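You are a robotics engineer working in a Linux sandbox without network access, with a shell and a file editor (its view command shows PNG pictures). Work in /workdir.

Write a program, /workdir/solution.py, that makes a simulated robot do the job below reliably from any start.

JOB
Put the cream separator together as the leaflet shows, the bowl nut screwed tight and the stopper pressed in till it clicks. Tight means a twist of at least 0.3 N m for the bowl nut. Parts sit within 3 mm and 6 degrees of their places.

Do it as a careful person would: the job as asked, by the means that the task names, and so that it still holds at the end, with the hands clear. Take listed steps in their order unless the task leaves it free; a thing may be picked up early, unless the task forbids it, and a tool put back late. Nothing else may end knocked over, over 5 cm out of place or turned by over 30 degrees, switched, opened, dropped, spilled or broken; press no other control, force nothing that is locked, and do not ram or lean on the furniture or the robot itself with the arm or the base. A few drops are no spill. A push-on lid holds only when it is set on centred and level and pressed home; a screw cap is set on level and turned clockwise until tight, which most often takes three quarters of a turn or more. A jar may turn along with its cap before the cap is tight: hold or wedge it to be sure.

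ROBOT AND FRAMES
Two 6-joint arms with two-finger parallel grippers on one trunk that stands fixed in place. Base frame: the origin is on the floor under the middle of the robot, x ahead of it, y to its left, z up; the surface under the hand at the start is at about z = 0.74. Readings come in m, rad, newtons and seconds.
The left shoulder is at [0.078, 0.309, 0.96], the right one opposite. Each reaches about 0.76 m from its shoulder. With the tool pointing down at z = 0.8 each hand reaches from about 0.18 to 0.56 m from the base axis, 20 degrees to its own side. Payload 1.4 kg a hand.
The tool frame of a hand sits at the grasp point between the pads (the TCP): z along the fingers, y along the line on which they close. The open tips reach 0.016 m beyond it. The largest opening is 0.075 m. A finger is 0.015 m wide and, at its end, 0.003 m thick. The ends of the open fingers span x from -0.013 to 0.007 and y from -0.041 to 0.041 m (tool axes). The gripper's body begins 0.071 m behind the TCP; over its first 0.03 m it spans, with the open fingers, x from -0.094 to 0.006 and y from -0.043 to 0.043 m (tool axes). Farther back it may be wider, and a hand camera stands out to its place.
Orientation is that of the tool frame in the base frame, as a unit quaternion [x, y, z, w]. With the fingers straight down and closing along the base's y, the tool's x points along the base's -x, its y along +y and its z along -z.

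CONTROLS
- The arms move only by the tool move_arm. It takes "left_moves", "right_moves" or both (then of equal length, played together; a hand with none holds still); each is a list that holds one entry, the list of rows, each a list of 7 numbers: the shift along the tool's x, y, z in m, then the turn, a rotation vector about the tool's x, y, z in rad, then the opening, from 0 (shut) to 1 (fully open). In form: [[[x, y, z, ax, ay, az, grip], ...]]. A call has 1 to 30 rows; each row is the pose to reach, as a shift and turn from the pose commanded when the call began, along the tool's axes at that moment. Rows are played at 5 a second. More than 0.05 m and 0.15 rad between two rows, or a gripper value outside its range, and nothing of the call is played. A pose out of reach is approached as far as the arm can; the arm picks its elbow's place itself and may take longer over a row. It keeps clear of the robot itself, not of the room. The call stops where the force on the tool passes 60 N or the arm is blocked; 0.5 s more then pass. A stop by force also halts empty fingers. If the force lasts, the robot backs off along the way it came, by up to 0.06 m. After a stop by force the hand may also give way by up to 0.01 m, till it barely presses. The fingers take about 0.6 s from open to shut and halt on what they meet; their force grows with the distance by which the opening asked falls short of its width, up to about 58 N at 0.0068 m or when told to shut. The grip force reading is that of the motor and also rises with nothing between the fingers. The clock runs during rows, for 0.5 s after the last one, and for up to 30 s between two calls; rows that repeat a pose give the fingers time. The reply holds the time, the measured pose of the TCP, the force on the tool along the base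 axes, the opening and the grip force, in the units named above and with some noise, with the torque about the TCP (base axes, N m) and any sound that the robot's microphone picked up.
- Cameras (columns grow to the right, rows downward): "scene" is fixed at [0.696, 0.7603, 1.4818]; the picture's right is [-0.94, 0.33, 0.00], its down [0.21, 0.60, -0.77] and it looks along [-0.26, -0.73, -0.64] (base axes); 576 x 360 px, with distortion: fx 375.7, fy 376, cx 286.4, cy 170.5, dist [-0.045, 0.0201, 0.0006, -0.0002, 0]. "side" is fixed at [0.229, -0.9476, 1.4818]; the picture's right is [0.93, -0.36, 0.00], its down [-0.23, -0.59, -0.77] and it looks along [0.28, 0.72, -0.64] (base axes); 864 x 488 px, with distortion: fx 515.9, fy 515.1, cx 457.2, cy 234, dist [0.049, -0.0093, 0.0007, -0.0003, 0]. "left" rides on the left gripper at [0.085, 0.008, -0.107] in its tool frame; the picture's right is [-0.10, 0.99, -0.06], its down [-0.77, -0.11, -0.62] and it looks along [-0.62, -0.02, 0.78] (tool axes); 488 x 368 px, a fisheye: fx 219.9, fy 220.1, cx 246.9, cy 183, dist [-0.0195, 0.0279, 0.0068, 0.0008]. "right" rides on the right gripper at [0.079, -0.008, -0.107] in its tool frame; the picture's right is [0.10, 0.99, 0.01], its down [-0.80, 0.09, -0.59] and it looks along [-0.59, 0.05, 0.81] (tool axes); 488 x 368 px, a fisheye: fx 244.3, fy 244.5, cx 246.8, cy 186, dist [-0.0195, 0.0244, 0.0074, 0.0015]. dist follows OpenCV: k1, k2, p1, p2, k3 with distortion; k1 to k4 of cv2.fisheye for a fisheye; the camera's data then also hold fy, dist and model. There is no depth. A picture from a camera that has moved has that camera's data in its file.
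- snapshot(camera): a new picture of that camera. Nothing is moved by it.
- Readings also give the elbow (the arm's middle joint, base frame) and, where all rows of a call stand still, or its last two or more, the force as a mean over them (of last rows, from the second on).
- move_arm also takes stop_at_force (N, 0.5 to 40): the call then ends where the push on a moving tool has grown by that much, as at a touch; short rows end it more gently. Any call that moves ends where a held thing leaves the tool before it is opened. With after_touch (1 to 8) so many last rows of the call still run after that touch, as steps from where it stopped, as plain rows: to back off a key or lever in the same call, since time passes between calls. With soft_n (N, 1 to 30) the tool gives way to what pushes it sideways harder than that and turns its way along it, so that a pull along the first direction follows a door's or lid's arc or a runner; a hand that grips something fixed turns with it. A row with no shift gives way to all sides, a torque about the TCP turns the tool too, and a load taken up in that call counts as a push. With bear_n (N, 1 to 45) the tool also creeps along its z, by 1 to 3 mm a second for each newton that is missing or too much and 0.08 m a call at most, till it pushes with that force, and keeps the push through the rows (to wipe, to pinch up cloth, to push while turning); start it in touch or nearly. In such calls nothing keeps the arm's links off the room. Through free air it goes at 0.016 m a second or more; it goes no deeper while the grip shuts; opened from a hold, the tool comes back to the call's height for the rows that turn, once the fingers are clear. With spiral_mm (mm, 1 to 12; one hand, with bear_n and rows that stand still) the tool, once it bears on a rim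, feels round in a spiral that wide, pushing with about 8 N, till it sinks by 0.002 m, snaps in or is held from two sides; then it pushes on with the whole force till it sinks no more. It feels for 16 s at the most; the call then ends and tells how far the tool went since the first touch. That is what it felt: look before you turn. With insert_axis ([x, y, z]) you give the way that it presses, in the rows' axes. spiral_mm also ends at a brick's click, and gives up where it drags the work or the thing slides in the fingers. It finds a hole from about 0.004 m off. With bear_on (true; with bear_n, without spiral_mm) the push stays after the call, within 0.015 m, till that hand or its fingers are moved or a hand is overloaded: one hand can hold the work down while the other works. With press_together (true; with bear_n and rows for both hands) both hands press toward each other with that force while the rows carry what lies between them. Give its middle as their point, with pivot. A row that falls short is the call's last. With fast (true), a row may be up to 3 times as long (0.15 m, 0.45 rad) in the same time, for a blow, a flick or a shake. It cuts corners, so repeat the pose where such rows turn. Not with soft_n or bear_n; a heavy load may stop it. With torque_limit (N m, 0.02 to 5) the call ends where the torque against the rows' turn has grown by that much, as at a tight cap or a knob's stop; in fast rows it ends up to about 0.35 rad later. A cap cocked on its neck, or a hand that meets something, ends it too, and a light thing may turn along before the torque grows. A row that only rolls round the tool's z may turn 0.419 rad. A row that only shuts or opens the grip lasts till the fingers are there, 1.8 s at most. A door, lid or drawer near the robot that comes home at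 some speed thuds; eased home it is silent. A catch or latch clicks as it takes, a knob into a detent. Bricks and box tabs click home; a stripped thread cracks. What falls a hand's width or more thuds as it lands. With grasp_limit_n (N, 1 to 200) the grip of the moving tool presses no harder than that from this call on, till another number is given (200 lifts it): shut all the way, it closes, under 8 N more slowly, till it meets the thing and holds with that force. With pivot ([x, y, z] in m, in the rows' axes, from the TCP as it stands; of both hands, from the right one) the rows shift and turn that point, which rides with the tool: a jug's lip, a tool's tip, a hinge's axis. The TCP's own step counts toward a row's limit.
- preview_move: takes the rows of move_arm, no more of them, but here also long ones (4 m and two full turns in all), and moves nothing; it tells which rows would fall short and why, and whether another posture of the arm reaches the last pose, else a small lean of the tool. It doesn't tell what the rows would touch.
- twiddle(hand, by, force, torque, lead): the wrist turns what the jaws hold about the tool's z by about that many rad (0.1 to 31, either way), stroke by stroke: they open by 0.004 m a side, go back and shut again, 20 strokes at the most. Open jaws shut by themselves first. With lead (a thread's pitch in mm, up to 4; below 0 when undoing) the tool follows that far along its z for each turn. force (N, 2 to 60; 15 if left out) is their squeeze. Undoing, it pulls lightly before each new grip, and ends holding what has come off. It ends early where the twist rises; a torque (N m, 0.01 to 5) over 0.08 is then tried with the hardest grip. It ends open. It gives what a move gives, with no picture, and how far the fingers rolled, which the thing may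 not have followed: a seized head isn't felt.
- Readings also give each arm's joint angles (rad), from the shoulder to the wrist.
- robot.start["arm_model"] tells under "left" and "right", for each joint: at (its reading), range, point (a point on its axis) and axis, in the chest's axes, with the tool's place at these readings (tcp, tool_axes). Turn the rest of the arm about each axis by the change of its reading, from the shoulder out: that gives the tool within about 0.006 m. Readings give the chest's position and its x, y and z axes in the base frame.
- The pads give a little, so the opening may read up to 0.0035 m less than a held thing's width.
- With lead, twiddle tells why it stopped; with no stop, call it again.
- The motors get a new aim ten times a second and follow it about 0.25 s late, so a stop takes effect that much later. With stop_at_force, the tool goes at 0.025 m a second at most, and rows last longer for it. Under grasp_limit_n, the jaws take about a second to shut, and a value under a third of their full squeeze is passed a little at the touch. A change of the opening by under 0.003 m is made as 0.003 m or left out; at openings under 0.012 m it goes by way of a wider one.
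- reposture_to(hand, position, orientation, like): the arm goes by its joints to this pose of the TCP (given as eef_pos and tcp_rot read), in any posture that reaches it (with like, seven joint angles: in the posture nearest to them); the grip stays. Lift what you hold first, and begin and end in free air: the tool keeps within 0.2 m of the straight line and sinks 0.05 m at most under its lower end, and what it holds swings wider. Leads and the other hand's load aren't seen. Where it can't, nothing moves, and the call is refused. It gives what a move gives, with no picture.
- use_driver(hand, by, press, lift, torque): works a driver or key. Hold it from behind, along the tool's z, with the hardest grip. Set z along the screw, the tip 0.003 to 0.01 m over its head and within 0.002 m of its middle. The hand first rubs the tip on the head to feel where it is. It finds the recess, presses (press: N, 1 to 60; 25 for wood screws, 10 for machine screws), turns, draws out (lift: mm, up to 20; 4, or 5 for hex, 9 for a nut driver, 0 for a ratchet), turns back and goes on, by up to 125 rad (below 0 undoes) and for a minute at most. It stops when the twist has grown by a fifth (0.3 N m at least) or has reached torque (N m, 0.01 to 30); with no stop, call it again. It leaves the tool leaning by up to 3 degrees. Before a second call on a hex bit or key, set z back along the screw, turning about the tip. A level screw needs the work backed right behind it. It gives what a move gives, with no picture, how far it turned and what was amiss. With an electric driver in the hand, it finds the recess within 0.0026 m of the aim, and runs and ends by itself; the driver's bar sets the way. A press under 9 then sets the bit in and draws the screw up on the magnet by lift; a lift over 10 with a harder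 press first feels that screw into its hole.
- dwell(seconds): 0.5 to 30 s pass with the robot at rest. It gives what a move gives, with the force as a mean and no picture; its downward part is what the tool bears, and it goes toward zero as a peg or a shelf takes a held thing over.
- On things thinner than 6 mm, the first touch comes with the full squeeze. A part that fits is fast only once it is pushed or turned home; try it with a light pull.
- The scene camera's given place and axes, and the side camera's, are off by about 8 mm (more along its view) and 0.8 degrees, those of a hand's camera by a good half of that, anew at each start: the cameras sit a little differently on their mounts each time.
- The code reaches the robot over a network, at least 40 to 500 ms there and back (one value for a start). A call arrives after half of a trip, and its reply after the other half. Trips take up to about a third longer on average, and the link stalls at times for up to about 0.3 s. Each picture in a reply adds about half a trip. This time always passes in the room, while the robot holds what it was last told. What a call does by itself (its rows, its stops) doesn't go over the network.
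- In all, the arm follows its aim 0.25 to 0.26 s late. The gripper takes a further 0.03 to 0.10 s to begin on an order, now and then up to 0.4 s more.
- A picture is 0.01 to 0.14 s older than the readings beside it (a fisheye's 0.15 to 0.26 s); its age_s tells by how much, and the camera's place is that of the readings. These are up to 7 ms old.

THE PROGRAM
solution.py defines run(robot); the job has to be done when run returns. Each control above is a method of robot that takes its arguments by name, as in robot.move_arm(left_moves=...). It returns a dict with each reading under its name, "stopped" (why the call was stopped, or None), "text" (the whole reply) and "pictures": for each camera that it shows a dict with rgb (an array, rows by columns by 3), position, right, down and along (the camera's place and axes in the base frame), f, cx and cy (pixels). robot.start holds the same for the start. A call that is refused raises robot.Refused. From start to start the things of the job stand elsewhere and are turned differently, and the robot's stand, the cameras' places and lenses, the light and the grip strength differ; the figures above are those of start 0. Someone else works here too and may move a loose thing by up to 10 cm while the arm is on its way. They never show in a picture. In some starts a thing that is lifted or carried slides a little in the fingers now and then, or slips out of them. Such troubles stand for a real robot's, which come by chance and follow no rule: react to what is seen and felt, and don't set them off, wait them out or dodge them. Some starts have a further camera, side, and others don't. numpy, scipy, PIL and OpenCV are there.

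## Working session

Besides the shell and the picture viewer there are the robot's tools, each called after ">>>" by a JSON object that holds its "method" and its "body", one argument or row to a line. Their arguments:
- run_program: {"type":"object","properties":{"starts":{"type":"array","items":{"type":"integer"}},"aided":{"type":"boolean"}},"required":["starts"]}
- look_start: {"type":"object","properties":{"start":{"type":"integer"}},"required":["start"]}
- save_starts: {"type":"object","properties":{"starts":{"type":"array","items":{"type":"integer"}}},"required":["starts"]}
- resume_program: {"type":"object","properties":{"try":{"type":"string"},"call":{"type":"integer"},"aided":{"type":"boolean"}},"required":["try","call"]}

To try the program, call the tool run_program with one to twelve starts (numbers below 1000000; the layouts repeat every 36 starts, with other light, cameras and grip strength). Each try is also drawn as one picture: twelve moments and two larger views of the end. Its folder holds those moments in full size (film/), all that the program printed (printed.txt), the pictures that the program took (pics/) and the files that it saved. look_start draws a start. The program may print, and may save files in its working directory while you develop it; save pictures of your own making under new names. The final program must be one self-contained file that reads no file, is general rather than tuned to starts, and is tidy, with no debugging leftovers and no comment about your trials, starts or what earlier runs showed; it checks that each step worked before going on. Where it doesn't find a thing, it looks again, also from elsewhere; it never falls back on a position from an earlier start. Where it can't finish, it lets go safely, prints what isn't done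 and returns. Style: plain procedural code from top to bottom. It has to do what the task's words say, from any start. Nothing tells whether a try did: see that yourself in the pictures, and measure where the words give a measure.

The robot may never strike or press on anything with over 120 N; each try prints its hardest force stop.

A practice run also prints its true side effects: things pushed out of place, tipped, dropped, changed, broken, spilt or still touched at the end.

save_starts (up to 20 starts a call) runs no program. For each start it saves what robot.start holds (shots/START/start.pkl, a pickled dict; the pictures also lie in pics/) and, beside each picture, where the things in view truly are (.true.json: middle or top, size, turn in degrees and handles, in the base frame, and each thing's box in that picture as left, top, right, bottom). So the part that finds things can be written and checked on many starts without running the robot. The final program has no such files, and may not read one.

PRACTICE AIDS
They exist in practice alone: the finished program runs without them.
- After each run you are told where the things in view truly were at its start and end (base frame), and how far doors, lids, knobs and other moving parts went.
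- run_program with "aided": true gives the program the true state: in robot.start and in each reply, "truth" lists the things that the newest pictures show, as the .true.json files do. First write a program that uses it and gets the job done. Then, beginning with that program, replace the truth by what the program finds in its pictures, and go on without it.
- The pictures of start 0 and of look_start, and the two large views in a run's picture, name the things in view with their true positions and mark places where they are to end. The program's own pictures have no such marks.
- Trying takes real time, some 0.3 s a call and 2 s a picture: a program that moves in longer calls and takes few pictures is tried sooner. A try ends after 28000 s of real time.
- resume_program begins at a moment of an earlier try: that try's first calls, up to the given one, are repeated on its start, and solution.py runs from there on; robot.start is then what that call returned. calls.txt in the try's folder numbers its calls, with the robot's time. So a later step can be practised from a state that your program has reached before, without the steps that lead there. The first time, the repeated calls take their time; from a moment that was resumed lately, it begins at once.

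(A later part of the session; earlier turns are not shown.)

```bash
cd /workdir/dev; ls; wc -l src/*.py; ls ../runs | tail -20
```

```text
a.py
acc.pkl
b.py
base.pkl
bdata.pkl
bdata.py
bfit.py
build.sh
c1.py
c2.py
c3.py
c4.py
c5.py
c6.py
common.py
cov.py
dh.py
ed.py
edge.py
f1.py
f1.txt
f2.txt
fin.py
fin2.py
fin3.py
fin4.py
fin5.py
final.sh
fing.pkl
fitprof.py
fitprof2.py
g1.py
g2.py
h1.pkl
h2.pkl
hs.py
k0.py
lay.py
lay2.py
leaf0.py
leafs.pkl
ms.py
mv.py
o1.txt
o2.txt
off.py
p1.py
p2.py
p3.py
pr.py
pr2.py
q1.py
q2.py
q3.py
q4.py
q5.py
q6.py
q7.py
r1.py
r2.py
r3.py
r4.py
r5.py
r6.py
r7.py
rp.py
s.sh
side.pkl
src
src_018
src_020
src_025
src_027
st113.pkl
t1.py
tlog.py
v.py
w1.py
w2.py
x1.py
x10.py
x11.py
x12.py
x13.py
x14.py
x15.py
x2.py
x3.py
x4.py
x5.py
x6.py
x7.py
x8.py
x9.py
xlib.py
z1.py
z2.py
  323 src/a_model.py
  233 src/b_see.py
  283 src/c_move.py
  370 src/d_find.py
  253 src/e_handle.py
  631 src/f_fit.py
 2093 total
026_start121
026_start122
026_start123
026_start124
026_start125
026_start126
027_start127
027_start128
027_start129
027_start130
027_start131
027_start132
028_start130
028_start133
028_start134
028_start135
028_start144
028_start162
028_start163
028_start164
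```

```bash
cd /workdir/dev; cat src/f_fit.py
```

```text
# ---------------------------------------------------------------- picking and placing

IN_HAND = np.array([0.0015, 0.0005, 0.0015, 0.025, 0.05, 0.025])
JUST_PUT = np.array([0.0015, 0.0015, 0.003, 0.03, 0.03, 0.03])
SEATED = np.array([0.0005, 0.0005, 0.0008, 0.003, 0.003, 0.02])


def go(hand, pose, width=None):
    goal = joints_for(hand, pose)
    known["goal"] = hand, goal
    if leeway(goal) < -0.012:
        raise Trouble("a pose is out of reach")
    if room(hand, goal[None], arm_blocks(OTHER[hand]), table=False)[0] < 0.03:
        park(OTHER[hand])
    travel(hand, goal, width)


def rise(hand, height, speed=0.25):
    """Takes the tool straight up, as far as the arm reaches."""
    poses = frame(z=np.linspace(0, height, 25)) @ hand_pose(hand)
    reached = np.r_[leeway(joints_for(hand, poses[1:])) > -0.01, False].argmin()
    if reached:
        glide(hand, poses[reached], speed)


def gripping(hand, grip):
    """Whether the shut fingers stand about as far apart as this grip has them."""
    width = arms[hand]["width"]
    return arms[hand]["order"] == 0 and width > 0.0003 and abs(width - mm(grip[2])) < 0.009


def close_on(thing, hand, grip):
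    """Shuts the fingers and checks by their width that they have the part."""
    set_fingers(hand, 0)
    say(' shut', arms[hand]["width"], round(mm(grip[2]), 4))
    if not (gripping(hand, grip) and -0.0045 < arms[hand]["width"] - mm(grip[2]) < 0.0015):
        set_fingers(hand, opening(grip))
        raise Trouble("the fingers missed the %s" % thing["kind"])


def hover(thing, hand, pose, width):
    """Brings a hand over a part and sees that the part is still there."""
    go(hand, pose, width)
    doubt_place(hand, 0.002)
    look(hand)
    say('pick', thing["kind"], hand, thing["match"], untwist(inv(pose) @ hand_pose(hand)) * 1e3)
    if (thing["match"] or 0) < 0.25 and not thing["home"]:
        forget(thing)
        raise Trouble("the %s is not where it was" % thing["kind"])


def take_hold(thing, hand, grip, hold):
    kind = thing["kind"]
    above, over_rim = frame(z=approach_height(kind, grip)), frame(z=height_of(kind) + 0.01) @ resting(thing) @ hold
    if kind == "hopper" and not grip[0] and leeway(joints_for(hand, over_rim)) > 0:
        hover(thing, hand, over_rim, opening(grip))
    hover(thing, hand, above @ resting(thing) @ hold, opening(grip))
    settle(hand, above @ resting(thing) @ hold, 0.2 * grip[3] * MM)
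    glide(hand, resting(thing) @ hold, 0.2)
    look(hand)
    say(' down', thing["match"], untwist(inv(resting(thing) @ hold) @ hand_pose(hand)) * 1e3)
    if (hand_pose(hand) - resting(thing) @ hold)[2, 3] > 0.007:
        raise Trouble("the fingers do not get down round the %s" % kind)
    settle(hand, resting(thing) @ hold, 0.0018)
    close_on(thing, hand, grip)
    if thing["parent"] == "table":
        thing["origin"] = spot = resting(thing)
        if kind in RACKED and spot[2, 3] > known["x"][TABLE] + 0.018 and len(under(spot)) < 2:
            add_thing("peg", "table", frame(*spot[:2, 3], known["x"][TABLE]), STANDING)
    tool = hand_pose(hand)
    aside = (inv(tool) @ pose_of(thing) @ hold)[1, 3]
    attach(thing, hand, tool @ frame(y=-aside) @ inv(tool) @ pose_of(thing), np.zeros(6))
    loosen(thing, IN_HAND / 2)
    thing.update(grip=grip, hold=hold, lifted=False, mishaps=0)


def between_pads(thing):
    hand = thing["parent"]
    x, z = np.mgrid[-9:7:3, -5:17:3].reshape(2, -1) * MM
    pads = np.array([np.c_[x, 0 * x + side * arms[hand]["width"] / 2, z] for side in (1, -1)])
    return distances(apply(hand_pose(hand), pads), bodies([thing]), table=False).max() < 0.003


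def seek_in_fingers(picture, thing, held):
    """Searches for a part that may have slid far down, or swung round, from where it was held."""
    tool, pads = hand_pose(thing["parent"]), frame(z=0.0095)
    trials = [(1.45 * max(thing["match"] or 0, 0.2), snapshot_of_knowledge())]
    for slide, swing in itertools.product(np.arange(0, 0.04, 0.008), np.arange(-0.6, 0.7, 0.3)):
        restore(trials[0][1])
        slid = inv(tool) @ frame(z=-slide) @ tool @ held
        attach(thing, thing["parent"], tool @ pads @ frame(ry=swing) @ inv(pads) @ slid, np.zeros(6))
        loosen(thing, IN_HAND * 2.5)
        thing["match"] = sight(picture, thing)
        if between_pads(thing) and (pose_of(thing) - tool @ held)[2, 3] < 0.005:
            trials.append((thing["match"] or 0, snapshot_of_knowledge()))
    restore_best(trials)
    say('WIDE', trials[0][0], max([0] + [t[0] for t in trials[1:]]))


def check_hold(thing):
    """Sees how a part lies in the fingers, since it may have slid; tells whether it is still held well."""
    hand = thing["parent"]
    if not gripping(hand, thing["grip"]):
        raise Trouble("the %s has slipped out" % thing["kind"])
    held, picture = inv(hand_pose(hand)) @ pose_of(thing), photograph(hand)
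    trials, before = [], snapshot_of_knowledge()
    for looseness in (0.25, 1.0):
        restore(before)
        loosen(thing, IN_HAND * looseness)
        take_in(picture)
        trials.append(((thing["match"] or 0) - 0.07 * looseness, snapshot_of_knowledge()))
    restore_best(trials)
    if (thing["match"] or 0) < (0.22 if thing["kind"] == "disc" else 0.36):
        seek_in_fingers(picture, thing, held)
    moved = untwist(inv(hand_pose(hand)) @ pose_of(thing) @ thing["hold"])
    say(' hold', thing["match"], moved * 1e3, arms[hand]["width"], true_of(thing))
    return norm(moved[:3]) < 0.012 and norm(moved[3:]) < 0.25


def bringing(thing, pose):
    """The tool's pose that has the held thing at this pose."""
    return pose @ frame(rz=thing["spin"]) @ inv(pose_of(thing)) @ hand_pose(thing["parent"])


def over_seat(thing, height):
    return bringing(thing, seat_of(thing["kind"]) @ frame(z=height))


def off_seat(thing):
    """A thing's shift from its seat, its lean and its turn."""
    pose = inv(seat_of(thing["kind"])) @ pose_of(thing)
    return np.r_[pose[:3, 3], lean(pose), heading(pose)]


def in_guide(thing):
    off = off_seat(thing)
    return norm(off[:2]) < 0.005 and off[2] < entry_height(thing["kind"]) - 0.0005 and off[3] < 0.15


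def line_up(thing):
    """Brings a held part to just over its guide, checked by both hands' cameras."""
    hand, entry = thing["parent"], entry_height(thing["kind"])
    heights = np.linspace(clear_height(thing), entry + 0.01, 9)
    height = heights[np.minimum(leeway(joints_for(hand, over_seat(thing, heights))), 0.1).argmax()]
    go(hand, over_seat(thing, height))
    check_hold(thing)
    tell('above', thing)
    settle(hand, over_seat(thing, min(height, entry + 0.02)), 0.004)
    glide(hand, over_seat(thing, entry + 0.008), 0.3)
    view_thing(OTHER[hand], thing)
    look(OTHER[hand])
    tell('other', thing)
    if (thing["match"] or 0) < 0.25:
        check_hold(thing)
    settle(hand, over_seat(thing, entry + 0.003), 0.001)
    tell('entry', thing)


def sink(thing, height):
    """Lowers a part to this height over its seat without leaning on it; tells whether it got there."""
    for beyond in (0.0005, 0.0035):
        glide(thing["parent"], over_seat(thing, height - beyond), 0.12, touching=True)
        tell('lowered', thing)
        if off_seat(thing)[2] < height + 0.002:
            break
    return off_seat(thing)[2] < height + 0.0025


def lower(thing, height):
    """Lets a part down its guide; if it catches on the way, looks again and feels round."""
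    hand, angle = thing["parent"], np.linspace(0, 3 * np.pi, 49)
    for radius in (0, 0.002, 0.004, 0, 0.006, 0.009):
        if sink(thing, height):
            return
        say('WIGGLE', radius)
        if radius:
            reach = radius * np.minimum(1, np.minimum(angle, angle[::-1]) / 1.5)
            glide(hand, over_seat(thing, max(off_seat(thing)[2] - 0.003, height)), force=2.0)
            sweep(hand, frame(reach * np.cos(angle), reach * np.sin(angle)) @ aimed_pose(hand), 0.07, force=2.0)
        else:
            glide(hand, over_seat(thing, off_seat(thing)[2] + 0.002), 0.1)
            check_hold(thing)
            look(OTHER[hand])
            tell('relook', thing)
    if not sink(thing, height + 0.0015):
        raise Trouble("the %s does not go down" % thing["kind"])


def jostle(shift=0.0004):
    """Allows for each ring of the separator having shifted and turned a little, with all that rests on it."""
    rings = [thing for kind in ORDER[ORDER.index("milk spout"):] for thing in stack() if thing["kind"] == kind]
    for level in range(len(rings)):
        spread = np.zeros((3, len(known["x"])))
        for thing in rings[level:]:
            spread[:2, thing["at"][:3]] = shift * pose_of(thing)[:2, :3]
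            spread[2, thing["at"][5]] = 0.04 * ("spout" in thing["kind"])
        known["P"] += spread.T @ spread


def let_go(thing, parent, pose):
    """Takes the strain off the arm, opens the fingers and draws them up; the part is left at about this pose."""
    hand = thing["parent"]
    if arms[hand]["touching"]:
        glide(hand, hand_pose(hand), touching=True)
    set_fingers(hand, opening(thing["grip"]))
    attach(thing, parent, pose, JUST_PUT if parent == "base" else STANDING)
    jostle()
    rise(hand, approach_height(thing["kind"], thing["grip"]))
    look(hand)
    thing["best"] = thing["match"] or 0
    look(OTHER[hand])
    thing["best"] = max(thing["best"], thing["match"] or 0)
    tell('released %.2f' % thing["best"], thing)


def leave_on_seat(thing):
    off = off_seat(thing)
    height = 0 if thing["kind"] in ("disc", "float", "stopper") else off[2]
    let_go(thing, "base", seat_of(thing["kind"]) @ frame(z=height, rz=off[4]))


def set_down(thing, spot=None):
    """Puts a held part on this spot; failing that, a disc goes back on its peg and another part on a free spot."""
    hand, place = thing["parent"], None
    if spot is None and "disc" in thing["kind"]:
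        spot = thing["origin"]
    if spot is not None:
        place = best_place(thing, spot[None], under(spot), 0.03, 0.02)
    if place is None:
        place = best_place(thing, free_spots(thing), [], 0.03, 0.5)
    if place is None:
        raise Trouble("there is no place to put the %s down" % thing["kind"])
    if norm(pose_of(thing)[:3, 3] - place[:3, 3]) > 0.035:
        go(hand, bringing(thing, frame(z=0.03) @ place))
        check_hold(thing)
    settle(hand, bringing(thing, frame(z=max(pose_of(thing)[2, 3] - place[2, 3], 0.005)) @ place), 0.002)
    glide(hand, bringing(thing, frame(z=-0.003) @ place), 0.15, touching=True)
    let_go(thing, "table", frame(*pose_of(thing)[:2, 3], place[2, 3], rz=heading(pose_of(thing))))


# ---------------------------------------------------------------- turning and pressing

TIGHT = 0.55
RING_PLAY = 0.002


def about(thing, angle):
    """A turn about the upright through a thing."""
    foot = frame(*pose_of(thing)[:3, 3])
    return foot @ frame(rz=angle) @ inv(foot)


def free_turn(hand, thing, way):
    """How far the hand can turn about a thing on the separator: anticlockwise if way is 1, clockwise if -1."""
    angles = way * np.arange(0, 181, 2.5) * DEG
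    tool = hand_pose(hand) if held_by(hand) else resting(thing) @ thing["hold"]
    easy = ease(hand, about(thing, angles) @ tool, 0.05, stack(), 0.004)
    reached = np.minimum.accumulate(easy) > min(easy[0], 0.05) - 0.01
    return way * np.max(abs(angles) * (reached & (easy >= min(0.15, 0.6 * easy[reached].max()))))


def grip_anew(thing):
    """Opens the fingers round a part that stands on the separator, turns back and grips it again."""
    hand, height = thing["parent"], off_seat(thing)[2]
    set_fingers(hand, opening(thing["grip"]))
    attach(thing, "base", seat_of(thing["kind"]) @ frame(z=height, rz=off_seat(thing)[4]), SEATED * 2)
    back = free_turn(hand, thing, 1)
    sweep(hand, about(thing, np.linspace(0, back, 25)) @ line_to(hand, resting(thing) @ thing["hold"]), 1.1)
    thing["rest"] = thing["rest"] @ frame(rz=back)
    look(hand)
    settle(hand, resting(thing) @ thing["hold"], 0.0015)
    tell('anew', thing)
    close_on(thing, hand, thing["grip"])
    attach(thing, hand, pose_of(thing), np.zeros(6))
    loosen(thing, IN_HAND / 3)
    thing["spin"] = off_seat(thing)[4]


def stroke(thing, angle, speed, torque):
    """Turns a held part on its seat under a light push; tells whether the twist reached this torque."""
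    hand = thing["parent"]
    if not arms[hand]["force"]:
        glide(hand, over_seat(thing, off_seat(thing)[2] - 0.001), force=2.5)
    poses = about(thing, np.linspace(0, angle, 33)) @ aimed_pose(hand)
    reply = sweep(hand, poses, speed, force=2.5, torque_limit=torque)
    thing["spin"] = off_seat(thing)[4]
    tell('stroke %.0f' % (angle / DEG), thing)
    return bool(reply["stopped"])


def turn_onto_shaft(spindle):
    """Turns the spindle until its socket drops onto the motor's square shaft."""
    lower(spindle, entry_height("spindle"))
    for _ in range(16):
        if off_seat(spindle)[2] < 0.0045:
            break
        angle = free_turn(spindle["parent"], spindle, -1)
        if angle > -5 * DEG:
            grip_anew(spindle)
        else:
            stroke(spindle, max(angle, -12 * DEG), 0.3, 0.25)
    lower(spindle, 0)


def pull_tight(nut):
    """Winds up the wrist against the nut in small steps; gives the twist that the nut bears."""
    hand, twists = nut["parent"], [0, 0]
    while min(twists[-2:]) < TIGHT and len(twists) < 14:
        reply = sweep(hand, about(nut, np.linspace(0, -0.025, 5)) @ aimed_pose(hand), 0.2, touching=True)
        twists.append(reply[hand + "_torque"][2])
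    say('  twists', twists[2:], reply[hand + "_finger_force"])
    return min(twists[-2:])


def screw_tight(nut):
    nut.update(lifted=False, spin=off_seat(nut)[4])
    for _ in range(70):
        angle = free_turn(nut["parent"], nut, -1)
        if stroke(nut, angle, 0.5 if off_seat(nut)[2] < 0.003 else 1.1, 0.3):
            if free_turn(nut["parent"], nut, -1) > -0.3:
                grip_anew(nut)
            if pull_tight(nut) > 0.7 * TIGHT:
                if off_seat(nut)[2] < 0.0035:
                    nut["tight"] = True
                    return
                say('COCKED')
                stroke(nut, free_turn(nut["parent"], nut, 1), 0.5, 1.0)
        grip_anew(nut)
    raise Trouble("the nut does not get tight")


def best_hold(thing, grip, holds, push):
    """The hand and the hold for working on a part of the separator, pushing down with up to this force."""
    options, tools = [], resting(thing) @ holds
    for hand in SIDES:
        q = joints_for(hand, tools)
        merit = ease(hand, tools, opening(grip), stack(), approach_height(thing["kind"], grip))
        merit = np.minimum(merit, leeway(q + push * give(q)) / 0.2 + 0.3).clip(0, 0.5)
        merit *= np.exp(-abs(q[:, 4]) - 0.6 * abs(lean(tools) - 155 * DEG))
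        options.append((merit.max(), hand, holds[merit.argmax()]))
    merit, hand, hold = max(options, key=lambda option: option[0])
    say('best hold', thing["kind"], merit, hand, 180 - lean(hold) / DEG)
    if merit <= 0:
        raise Trouble("neither hand can work on the %s" % thing["kind"])
    return hand, grip, hold


def take_knob(stopper, push):
    grip = GRIPS["stopper"][0]
    take_hold(stopper, *best_hold(stopper, grip, grip_pose(grip, PITCHES[:, None], TURNS).reshape(-1, 4, 4), push))
    return stopper["parent"]


def press_home(stopper):
    """Grips the stopper's knob and pushes it straight down, each time harder, until it clicks."""
    hand = take_knob(stopper, 50)
    jostle(0.0007)
    play(hand, [arms[hand]["aim"]] * 5, force=14.0)
    for peak in (26, 38, 45, 50):
        if known["clicked"] or off_seat(stopper)[2] < -0.025:
            break
        ramp = np.linspace(14, peak, peak // 5)
        play(hand, [arms[hand]["q"]] * (2 * len(ramp) + 1), force=np.r_[ramp, peak, ramp[::-1]])
        tell('press %d w %.4f' % (peak, arms[hand]["width"]), stopper)
    play(hand, [arms[hand]["q"]] * 3, force=6.0)
    play(hand, [arms[hand]["q"]] * 3, touching=True)
    tell('relaxed', stopper)
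    leave_on_seat(stopper)


def off_axis(thing):
    return pose_of(thing)[:2, 3] - pose_of(named("base"))[:2, 3]


def drag(stopper, goal):
    """Draws the held stopper sideways, in small steps, to this offset from the axis."""
    hand, way = stopper["parent"], unit(goal - off_axis(stopper))
    for _ in range(16):
        miss = goal - off_axis(stopper)
        say('  centre', miss * 1e3, LOG[-1][2].get(hand + '_contact_force'))
        if norm(miss) < 0.0006 or miss @ way < 0.0002:
            break
        glide(hand, frame(*unit(miss) * 0.0014) @ aimed_pose(hand), 0.1, touching=True)
    glide(hand, hand_pose(hand), 0.2, touching=True)


def centre(stopper):
    """Draws the hopper, by its stopper, back over the base's axis; the rings' play adds up.

    A chamber that is off the axis comes along if the hopper first goes beyond it by that play.
    """
    take_knob(stopper, 0)
    over_axis, chamber = off_axis(stopper) - off_axis(named("hopper")), off_axis(named("float chamber"))
    centred = ["hopper"]
    if norm(chamber) > 0.001:
        drag(stopper, over_axis - RING_PLAY * unit(chamber))
        centred += ["float chamber", "float"]
    drag(stopper, over_axis)
    for thing in map(named, centred):
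        attach(thing, "base", frame(*-off_axis(thing)) @ pose_of(thing), SEATED)
    jostle(0.0005)
    leave_on_seat(stopper)


def straighten(spout):
    """Turns a spout that has been dragged round back to its place, by its pipe."""
    reach, _, height = SHAPES[spout["kind"]]["solids"][1]["place"][:3] @ [0, 0, 0.06, 1] / MM
    grip = (0, height - 10, 14, 20)
    take_hold(spout, *best_hold(spout, grip, frame(mm(reach)) @ grip_pose(grip, PITCHES, np.pi), 0))
    hand = spout["parent"]
    sweep(hand, about(spout, np.linspace(0, -off_seat(spout)[4], 9)) @ aimed_pose(hand), 0.1, touching=True)
    leave_on_seat(spout)
    pin(spout)


# ---------------------------------------------------------------- the job

def pin(thing):
    off = off_seat(thing)
    attach(thing, "base", seat_of(thing["kind"]) @ frame(*off[:3] * 0.6, rz=off[4]), SEATED)


def pick(thing):
    """Takes a part up, and puts it down again if it slides or has to stop over for another grip."""
    hand, grip, hold, thing["spin"], spot = choose(thing)
    from_table = thing["parent"] == "table"
    take_hold(thing, hand, grip, hold)
    thing["lifted"] = True
    rise(hand, 0.035 if from_table else clear_height(thing))
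    if not check_hold(thing) and from_table:
        say('SLID')
        thing["spin"], spot = 0, thing["origin"]
    if spot is not None:
        set_down(thing, spot)


def fit(thing):
    """Takes a held part to its seat, or puts it down if this grip will not do."""
    kind = thing["kind"]
    if thing["mishaps"] > 2 or best_place(thing, seat_of(kind)[None], stack(), entry_height(kind) + 0.01, 0.02) is None:
        return set_down(thing)
    line_up(thing)
    if kind == "spindle":
        turn_onto_shaft(thing)
    elif kind == "nut":
        lower(thing, entry_height("nut"))
        screw_tight(thing)
    elif kind == "float":
        settle(thing["parent"], over_seat(thing, 0.0025), 0.0007)
        tell('hover', thing)
    else:
        if entry_height(kind) > 0.018:
            lower(thing, entry_height(kind) - 0.007)
        lower(thing, {"disc": 0.014, "stopper": 0.007}.get(kind, 0))
    return leave_on_seat(thing)


def advance(thing):
    """Does the next step for a part that is not yet in its place."""
    entered = thing["parent"] == "base" and in_guide(thing)
    if thing["parent"] in SIDES:
        fit(thing)
    elif entered and thing["kind"] == "stopper":
        press_home(thing)
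    elif entered and thing["kind"] == "nut":
        take_hold(thing, *choose(thing)[:3])
        screw_tight(thing)
        leave_on_seat(thing)
    else:
        pick(thing)


def inspect(thing):
    """Looks again, with both hands, for a part that should be on the separator."""
    attach(thing, "base", seat_of(thing["kind"]) @ frame(z=0.002, rz=thing["spin"]), JUST_PUT * [3, 3, 2, 3, 3, 4])
    thing["best"] = 0
    for hand in SIDES:
        view_thing(hand, thing)
        look(hand)
        thing["best"] = max(thing["best"], thing["match"] or 0)
    tell('INSPECTED %.2f' % thing["best"], thing)


def is_home(thing):
    kind = thing["kind"]
    if thing["parent"] != "base":
        return False
    if thing["best"] < 0.3:
        inspect(thing)
    if thing["best"] < 0.3:
        forget(thing)
        raise Trouble("the %s is not on the separator" % kind)
    off = off_seat(thing)
    if kind == "stopper":
        return known["clicked"] and in_guide(thing)
    placed = norm(off[:2]) < (0.0017 if kind == "float" else 0.0028) and off[2] < 0.003 and off[3] < 4 * DEG
    return placed and ("spout" not in kind or abs(off[4]) < 3 * DEG) and (kind != "nut" or thing["tight"])


def back_off():
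    """After a step has failed, gets both hands clear and sees whether a held part is still there."""
    for hand in SIDES:
        thing = held_by(hand)
        if thing or arms[hand]["touching"]:
            play(hand, [arms[hand]["q"]] * 4, touching=True)
        at_seat = thing and norm(off_seat(thing)[:2]) < 0.03
        if thing and not gripping(hand, thing["grip"]):
            say('LOST', thing["kind"], pose_of(thing)[:3, 3] * 1e3, arms[hand]["width"])
            attach(thing, "base", seat_of(thing["kind"]), JUST_PUT)
            thing["best"] = 0
            if not at_seat:
                forget(thing)
            set_fingers(hand, opening(thing["grip"]))
            rise(hand, 0.04)
        elif at_seat and not thing["lifted"]:
            leave_on_seat(thing)
        elif thing:
            thing["mishaps"] += 1
            rise(hand, max(clear_height(thing) - off_seat(thing)[2], 0.002) if at_seat else 0.02)
        elif room(hand, arms[hand]["q"][None])[0] < 0.02:
            rise(hand, 0.04)


def attempt(step, *arguments):
    """Does a step and gives its result; if it fails, the hands back off and that posture is shunned for a while."""
    try:
        if known["stuck"]:
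            back_off()
            known["stuck"] = False
        return step(*arguments)
    except (Trouble, known["robot"].Refused, np.linalg.LinAlgError) as trouble:
        say('TROUBLE', trouble)
        print("A step failed: %s." % str(trouble).split(";")[0])
        known["shunned"].append(known["goal"])
        known["stuck"] = True
        return None


def work_on(kind):
    """Does one step towards getting a part of this kind into its place; tells whether it is there."""
    loose = [thing for thing in things if thing["kind"] == kind and not thing["home"]]
    gone = [thing for thing in on_table() if thing["misses"] > 2]
    if (missing(kind) or gone) and all(thing["parent"] == "table" for thing in loose):
        return survey()
    thing = max(loose, key=lambda thing: (thing["parent"] != "table", pose_of(thing)[0, 3]))
    if not is_home(thing):
        return advance(thing)
    for covered in [t for t in stack() if t["kind"] == "disc" and t["home"]]:
        forget(covered)
    pin(thing)
    thing["home"] = True
    known["done"].append(kind)
    say('HOME', kind)
    return True


def look_at_pipe(hand, spout):
    pipe_pose = scaled(pose_of(spout), size_of(spout)) @ SHAPES[spout["kind"]]["solids"][1]["place"]
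    view(hand, apply(pipe_pose, np.outer(np.linspace(0, 0.07, 8), [0, 0, 1])), [spout], 0.4, SIDES[hand] * 100 * DEG)
    jostle(0.0002)
    look(hand)
    tell('check ' + spout["kind"], spout)


def look_from_front(hand):
    axis = apply(pose_of(named("base")), np.outer(mm(np.linspace(60, 220, 8)), [0, 0, 1]))
    view(hand, axis, stack(), 0.4, SIDES[hand] * 165 * DEG)
    look(hand)
    tell('front', named("hopper"))


def true_up(tries):
    """Corrects a spout that has been dragged round, or rings that are off the axis; tells whether all was well."""
    complete = known["done"] == ORDER
    spouts = [thing for kind in ("milk spout", "cream spout") for thing in stack() if thing["kind"] == kind]
    for hand, spout in zip(SIDES, spouts):
        if complete:
            look_from_front(hand)
        if tries or complete or abs(off_seat(spout)[4]) > 3 * DEG:
            look_at_pipe(hand, spout)
    for spout in spouts:
        if abs(off_seat(spout)[4]) > 3.5 * DEG:
            return straighten(spout)
    say('axis', *[(off_axis(t) * 1e3) for k in STACKED for t in stack() if t["kind"] == k])
    if complete and max(norm(off_axis(named(kind))) for kind in STACKED[2:]) > 0.0015 + 0.0002 * tries:
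        return centre(named("stopper"))
    return True


def get_ready():
    for hand in SIDES:
        if hand_pose(hand)[2, 3] < 0.97:
            rise(hand, 0.99 - hand_pose(hand)[2, 3], 1.0)
    survey()
    return not any(map(missing, ORDER))


def install(kind):
    """Gets a part of this kind into its place, trying again where a step fails; tells whether it is there."""
    known.update(shunned=[], clicked=False)
    rounds = known["rounds"]
    for _ in range(24):
        if attempt(work_on, kind):
            return True
        if known["rounds"] > rounds + 4 or len(known["shunned"]) > 9:
            break
    return False


def clear_hands():
    for hand in SIDES:
        if held_by(hand):
            set_down(held_by(hand))
    for hand in [*SIDES] * 2:
        park(hand)
    return True


def run(robot):
    begin(robot)
    true = True
    any(attempt(get_ready) for _ in range(3))
    for kind in ORDER:
        if not install(kind):
            break
        true = any(attempt(true_up, tries) for tries in range(6))
    any(attempt(clear_hands) for _ in range(4))
    left = ORDER[len(known["done"]):] + ["lining up the spouts and the hopper"] * (not true)
    print("Not done: " + ", ".join(left) if left else "The separator is put together.")
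```

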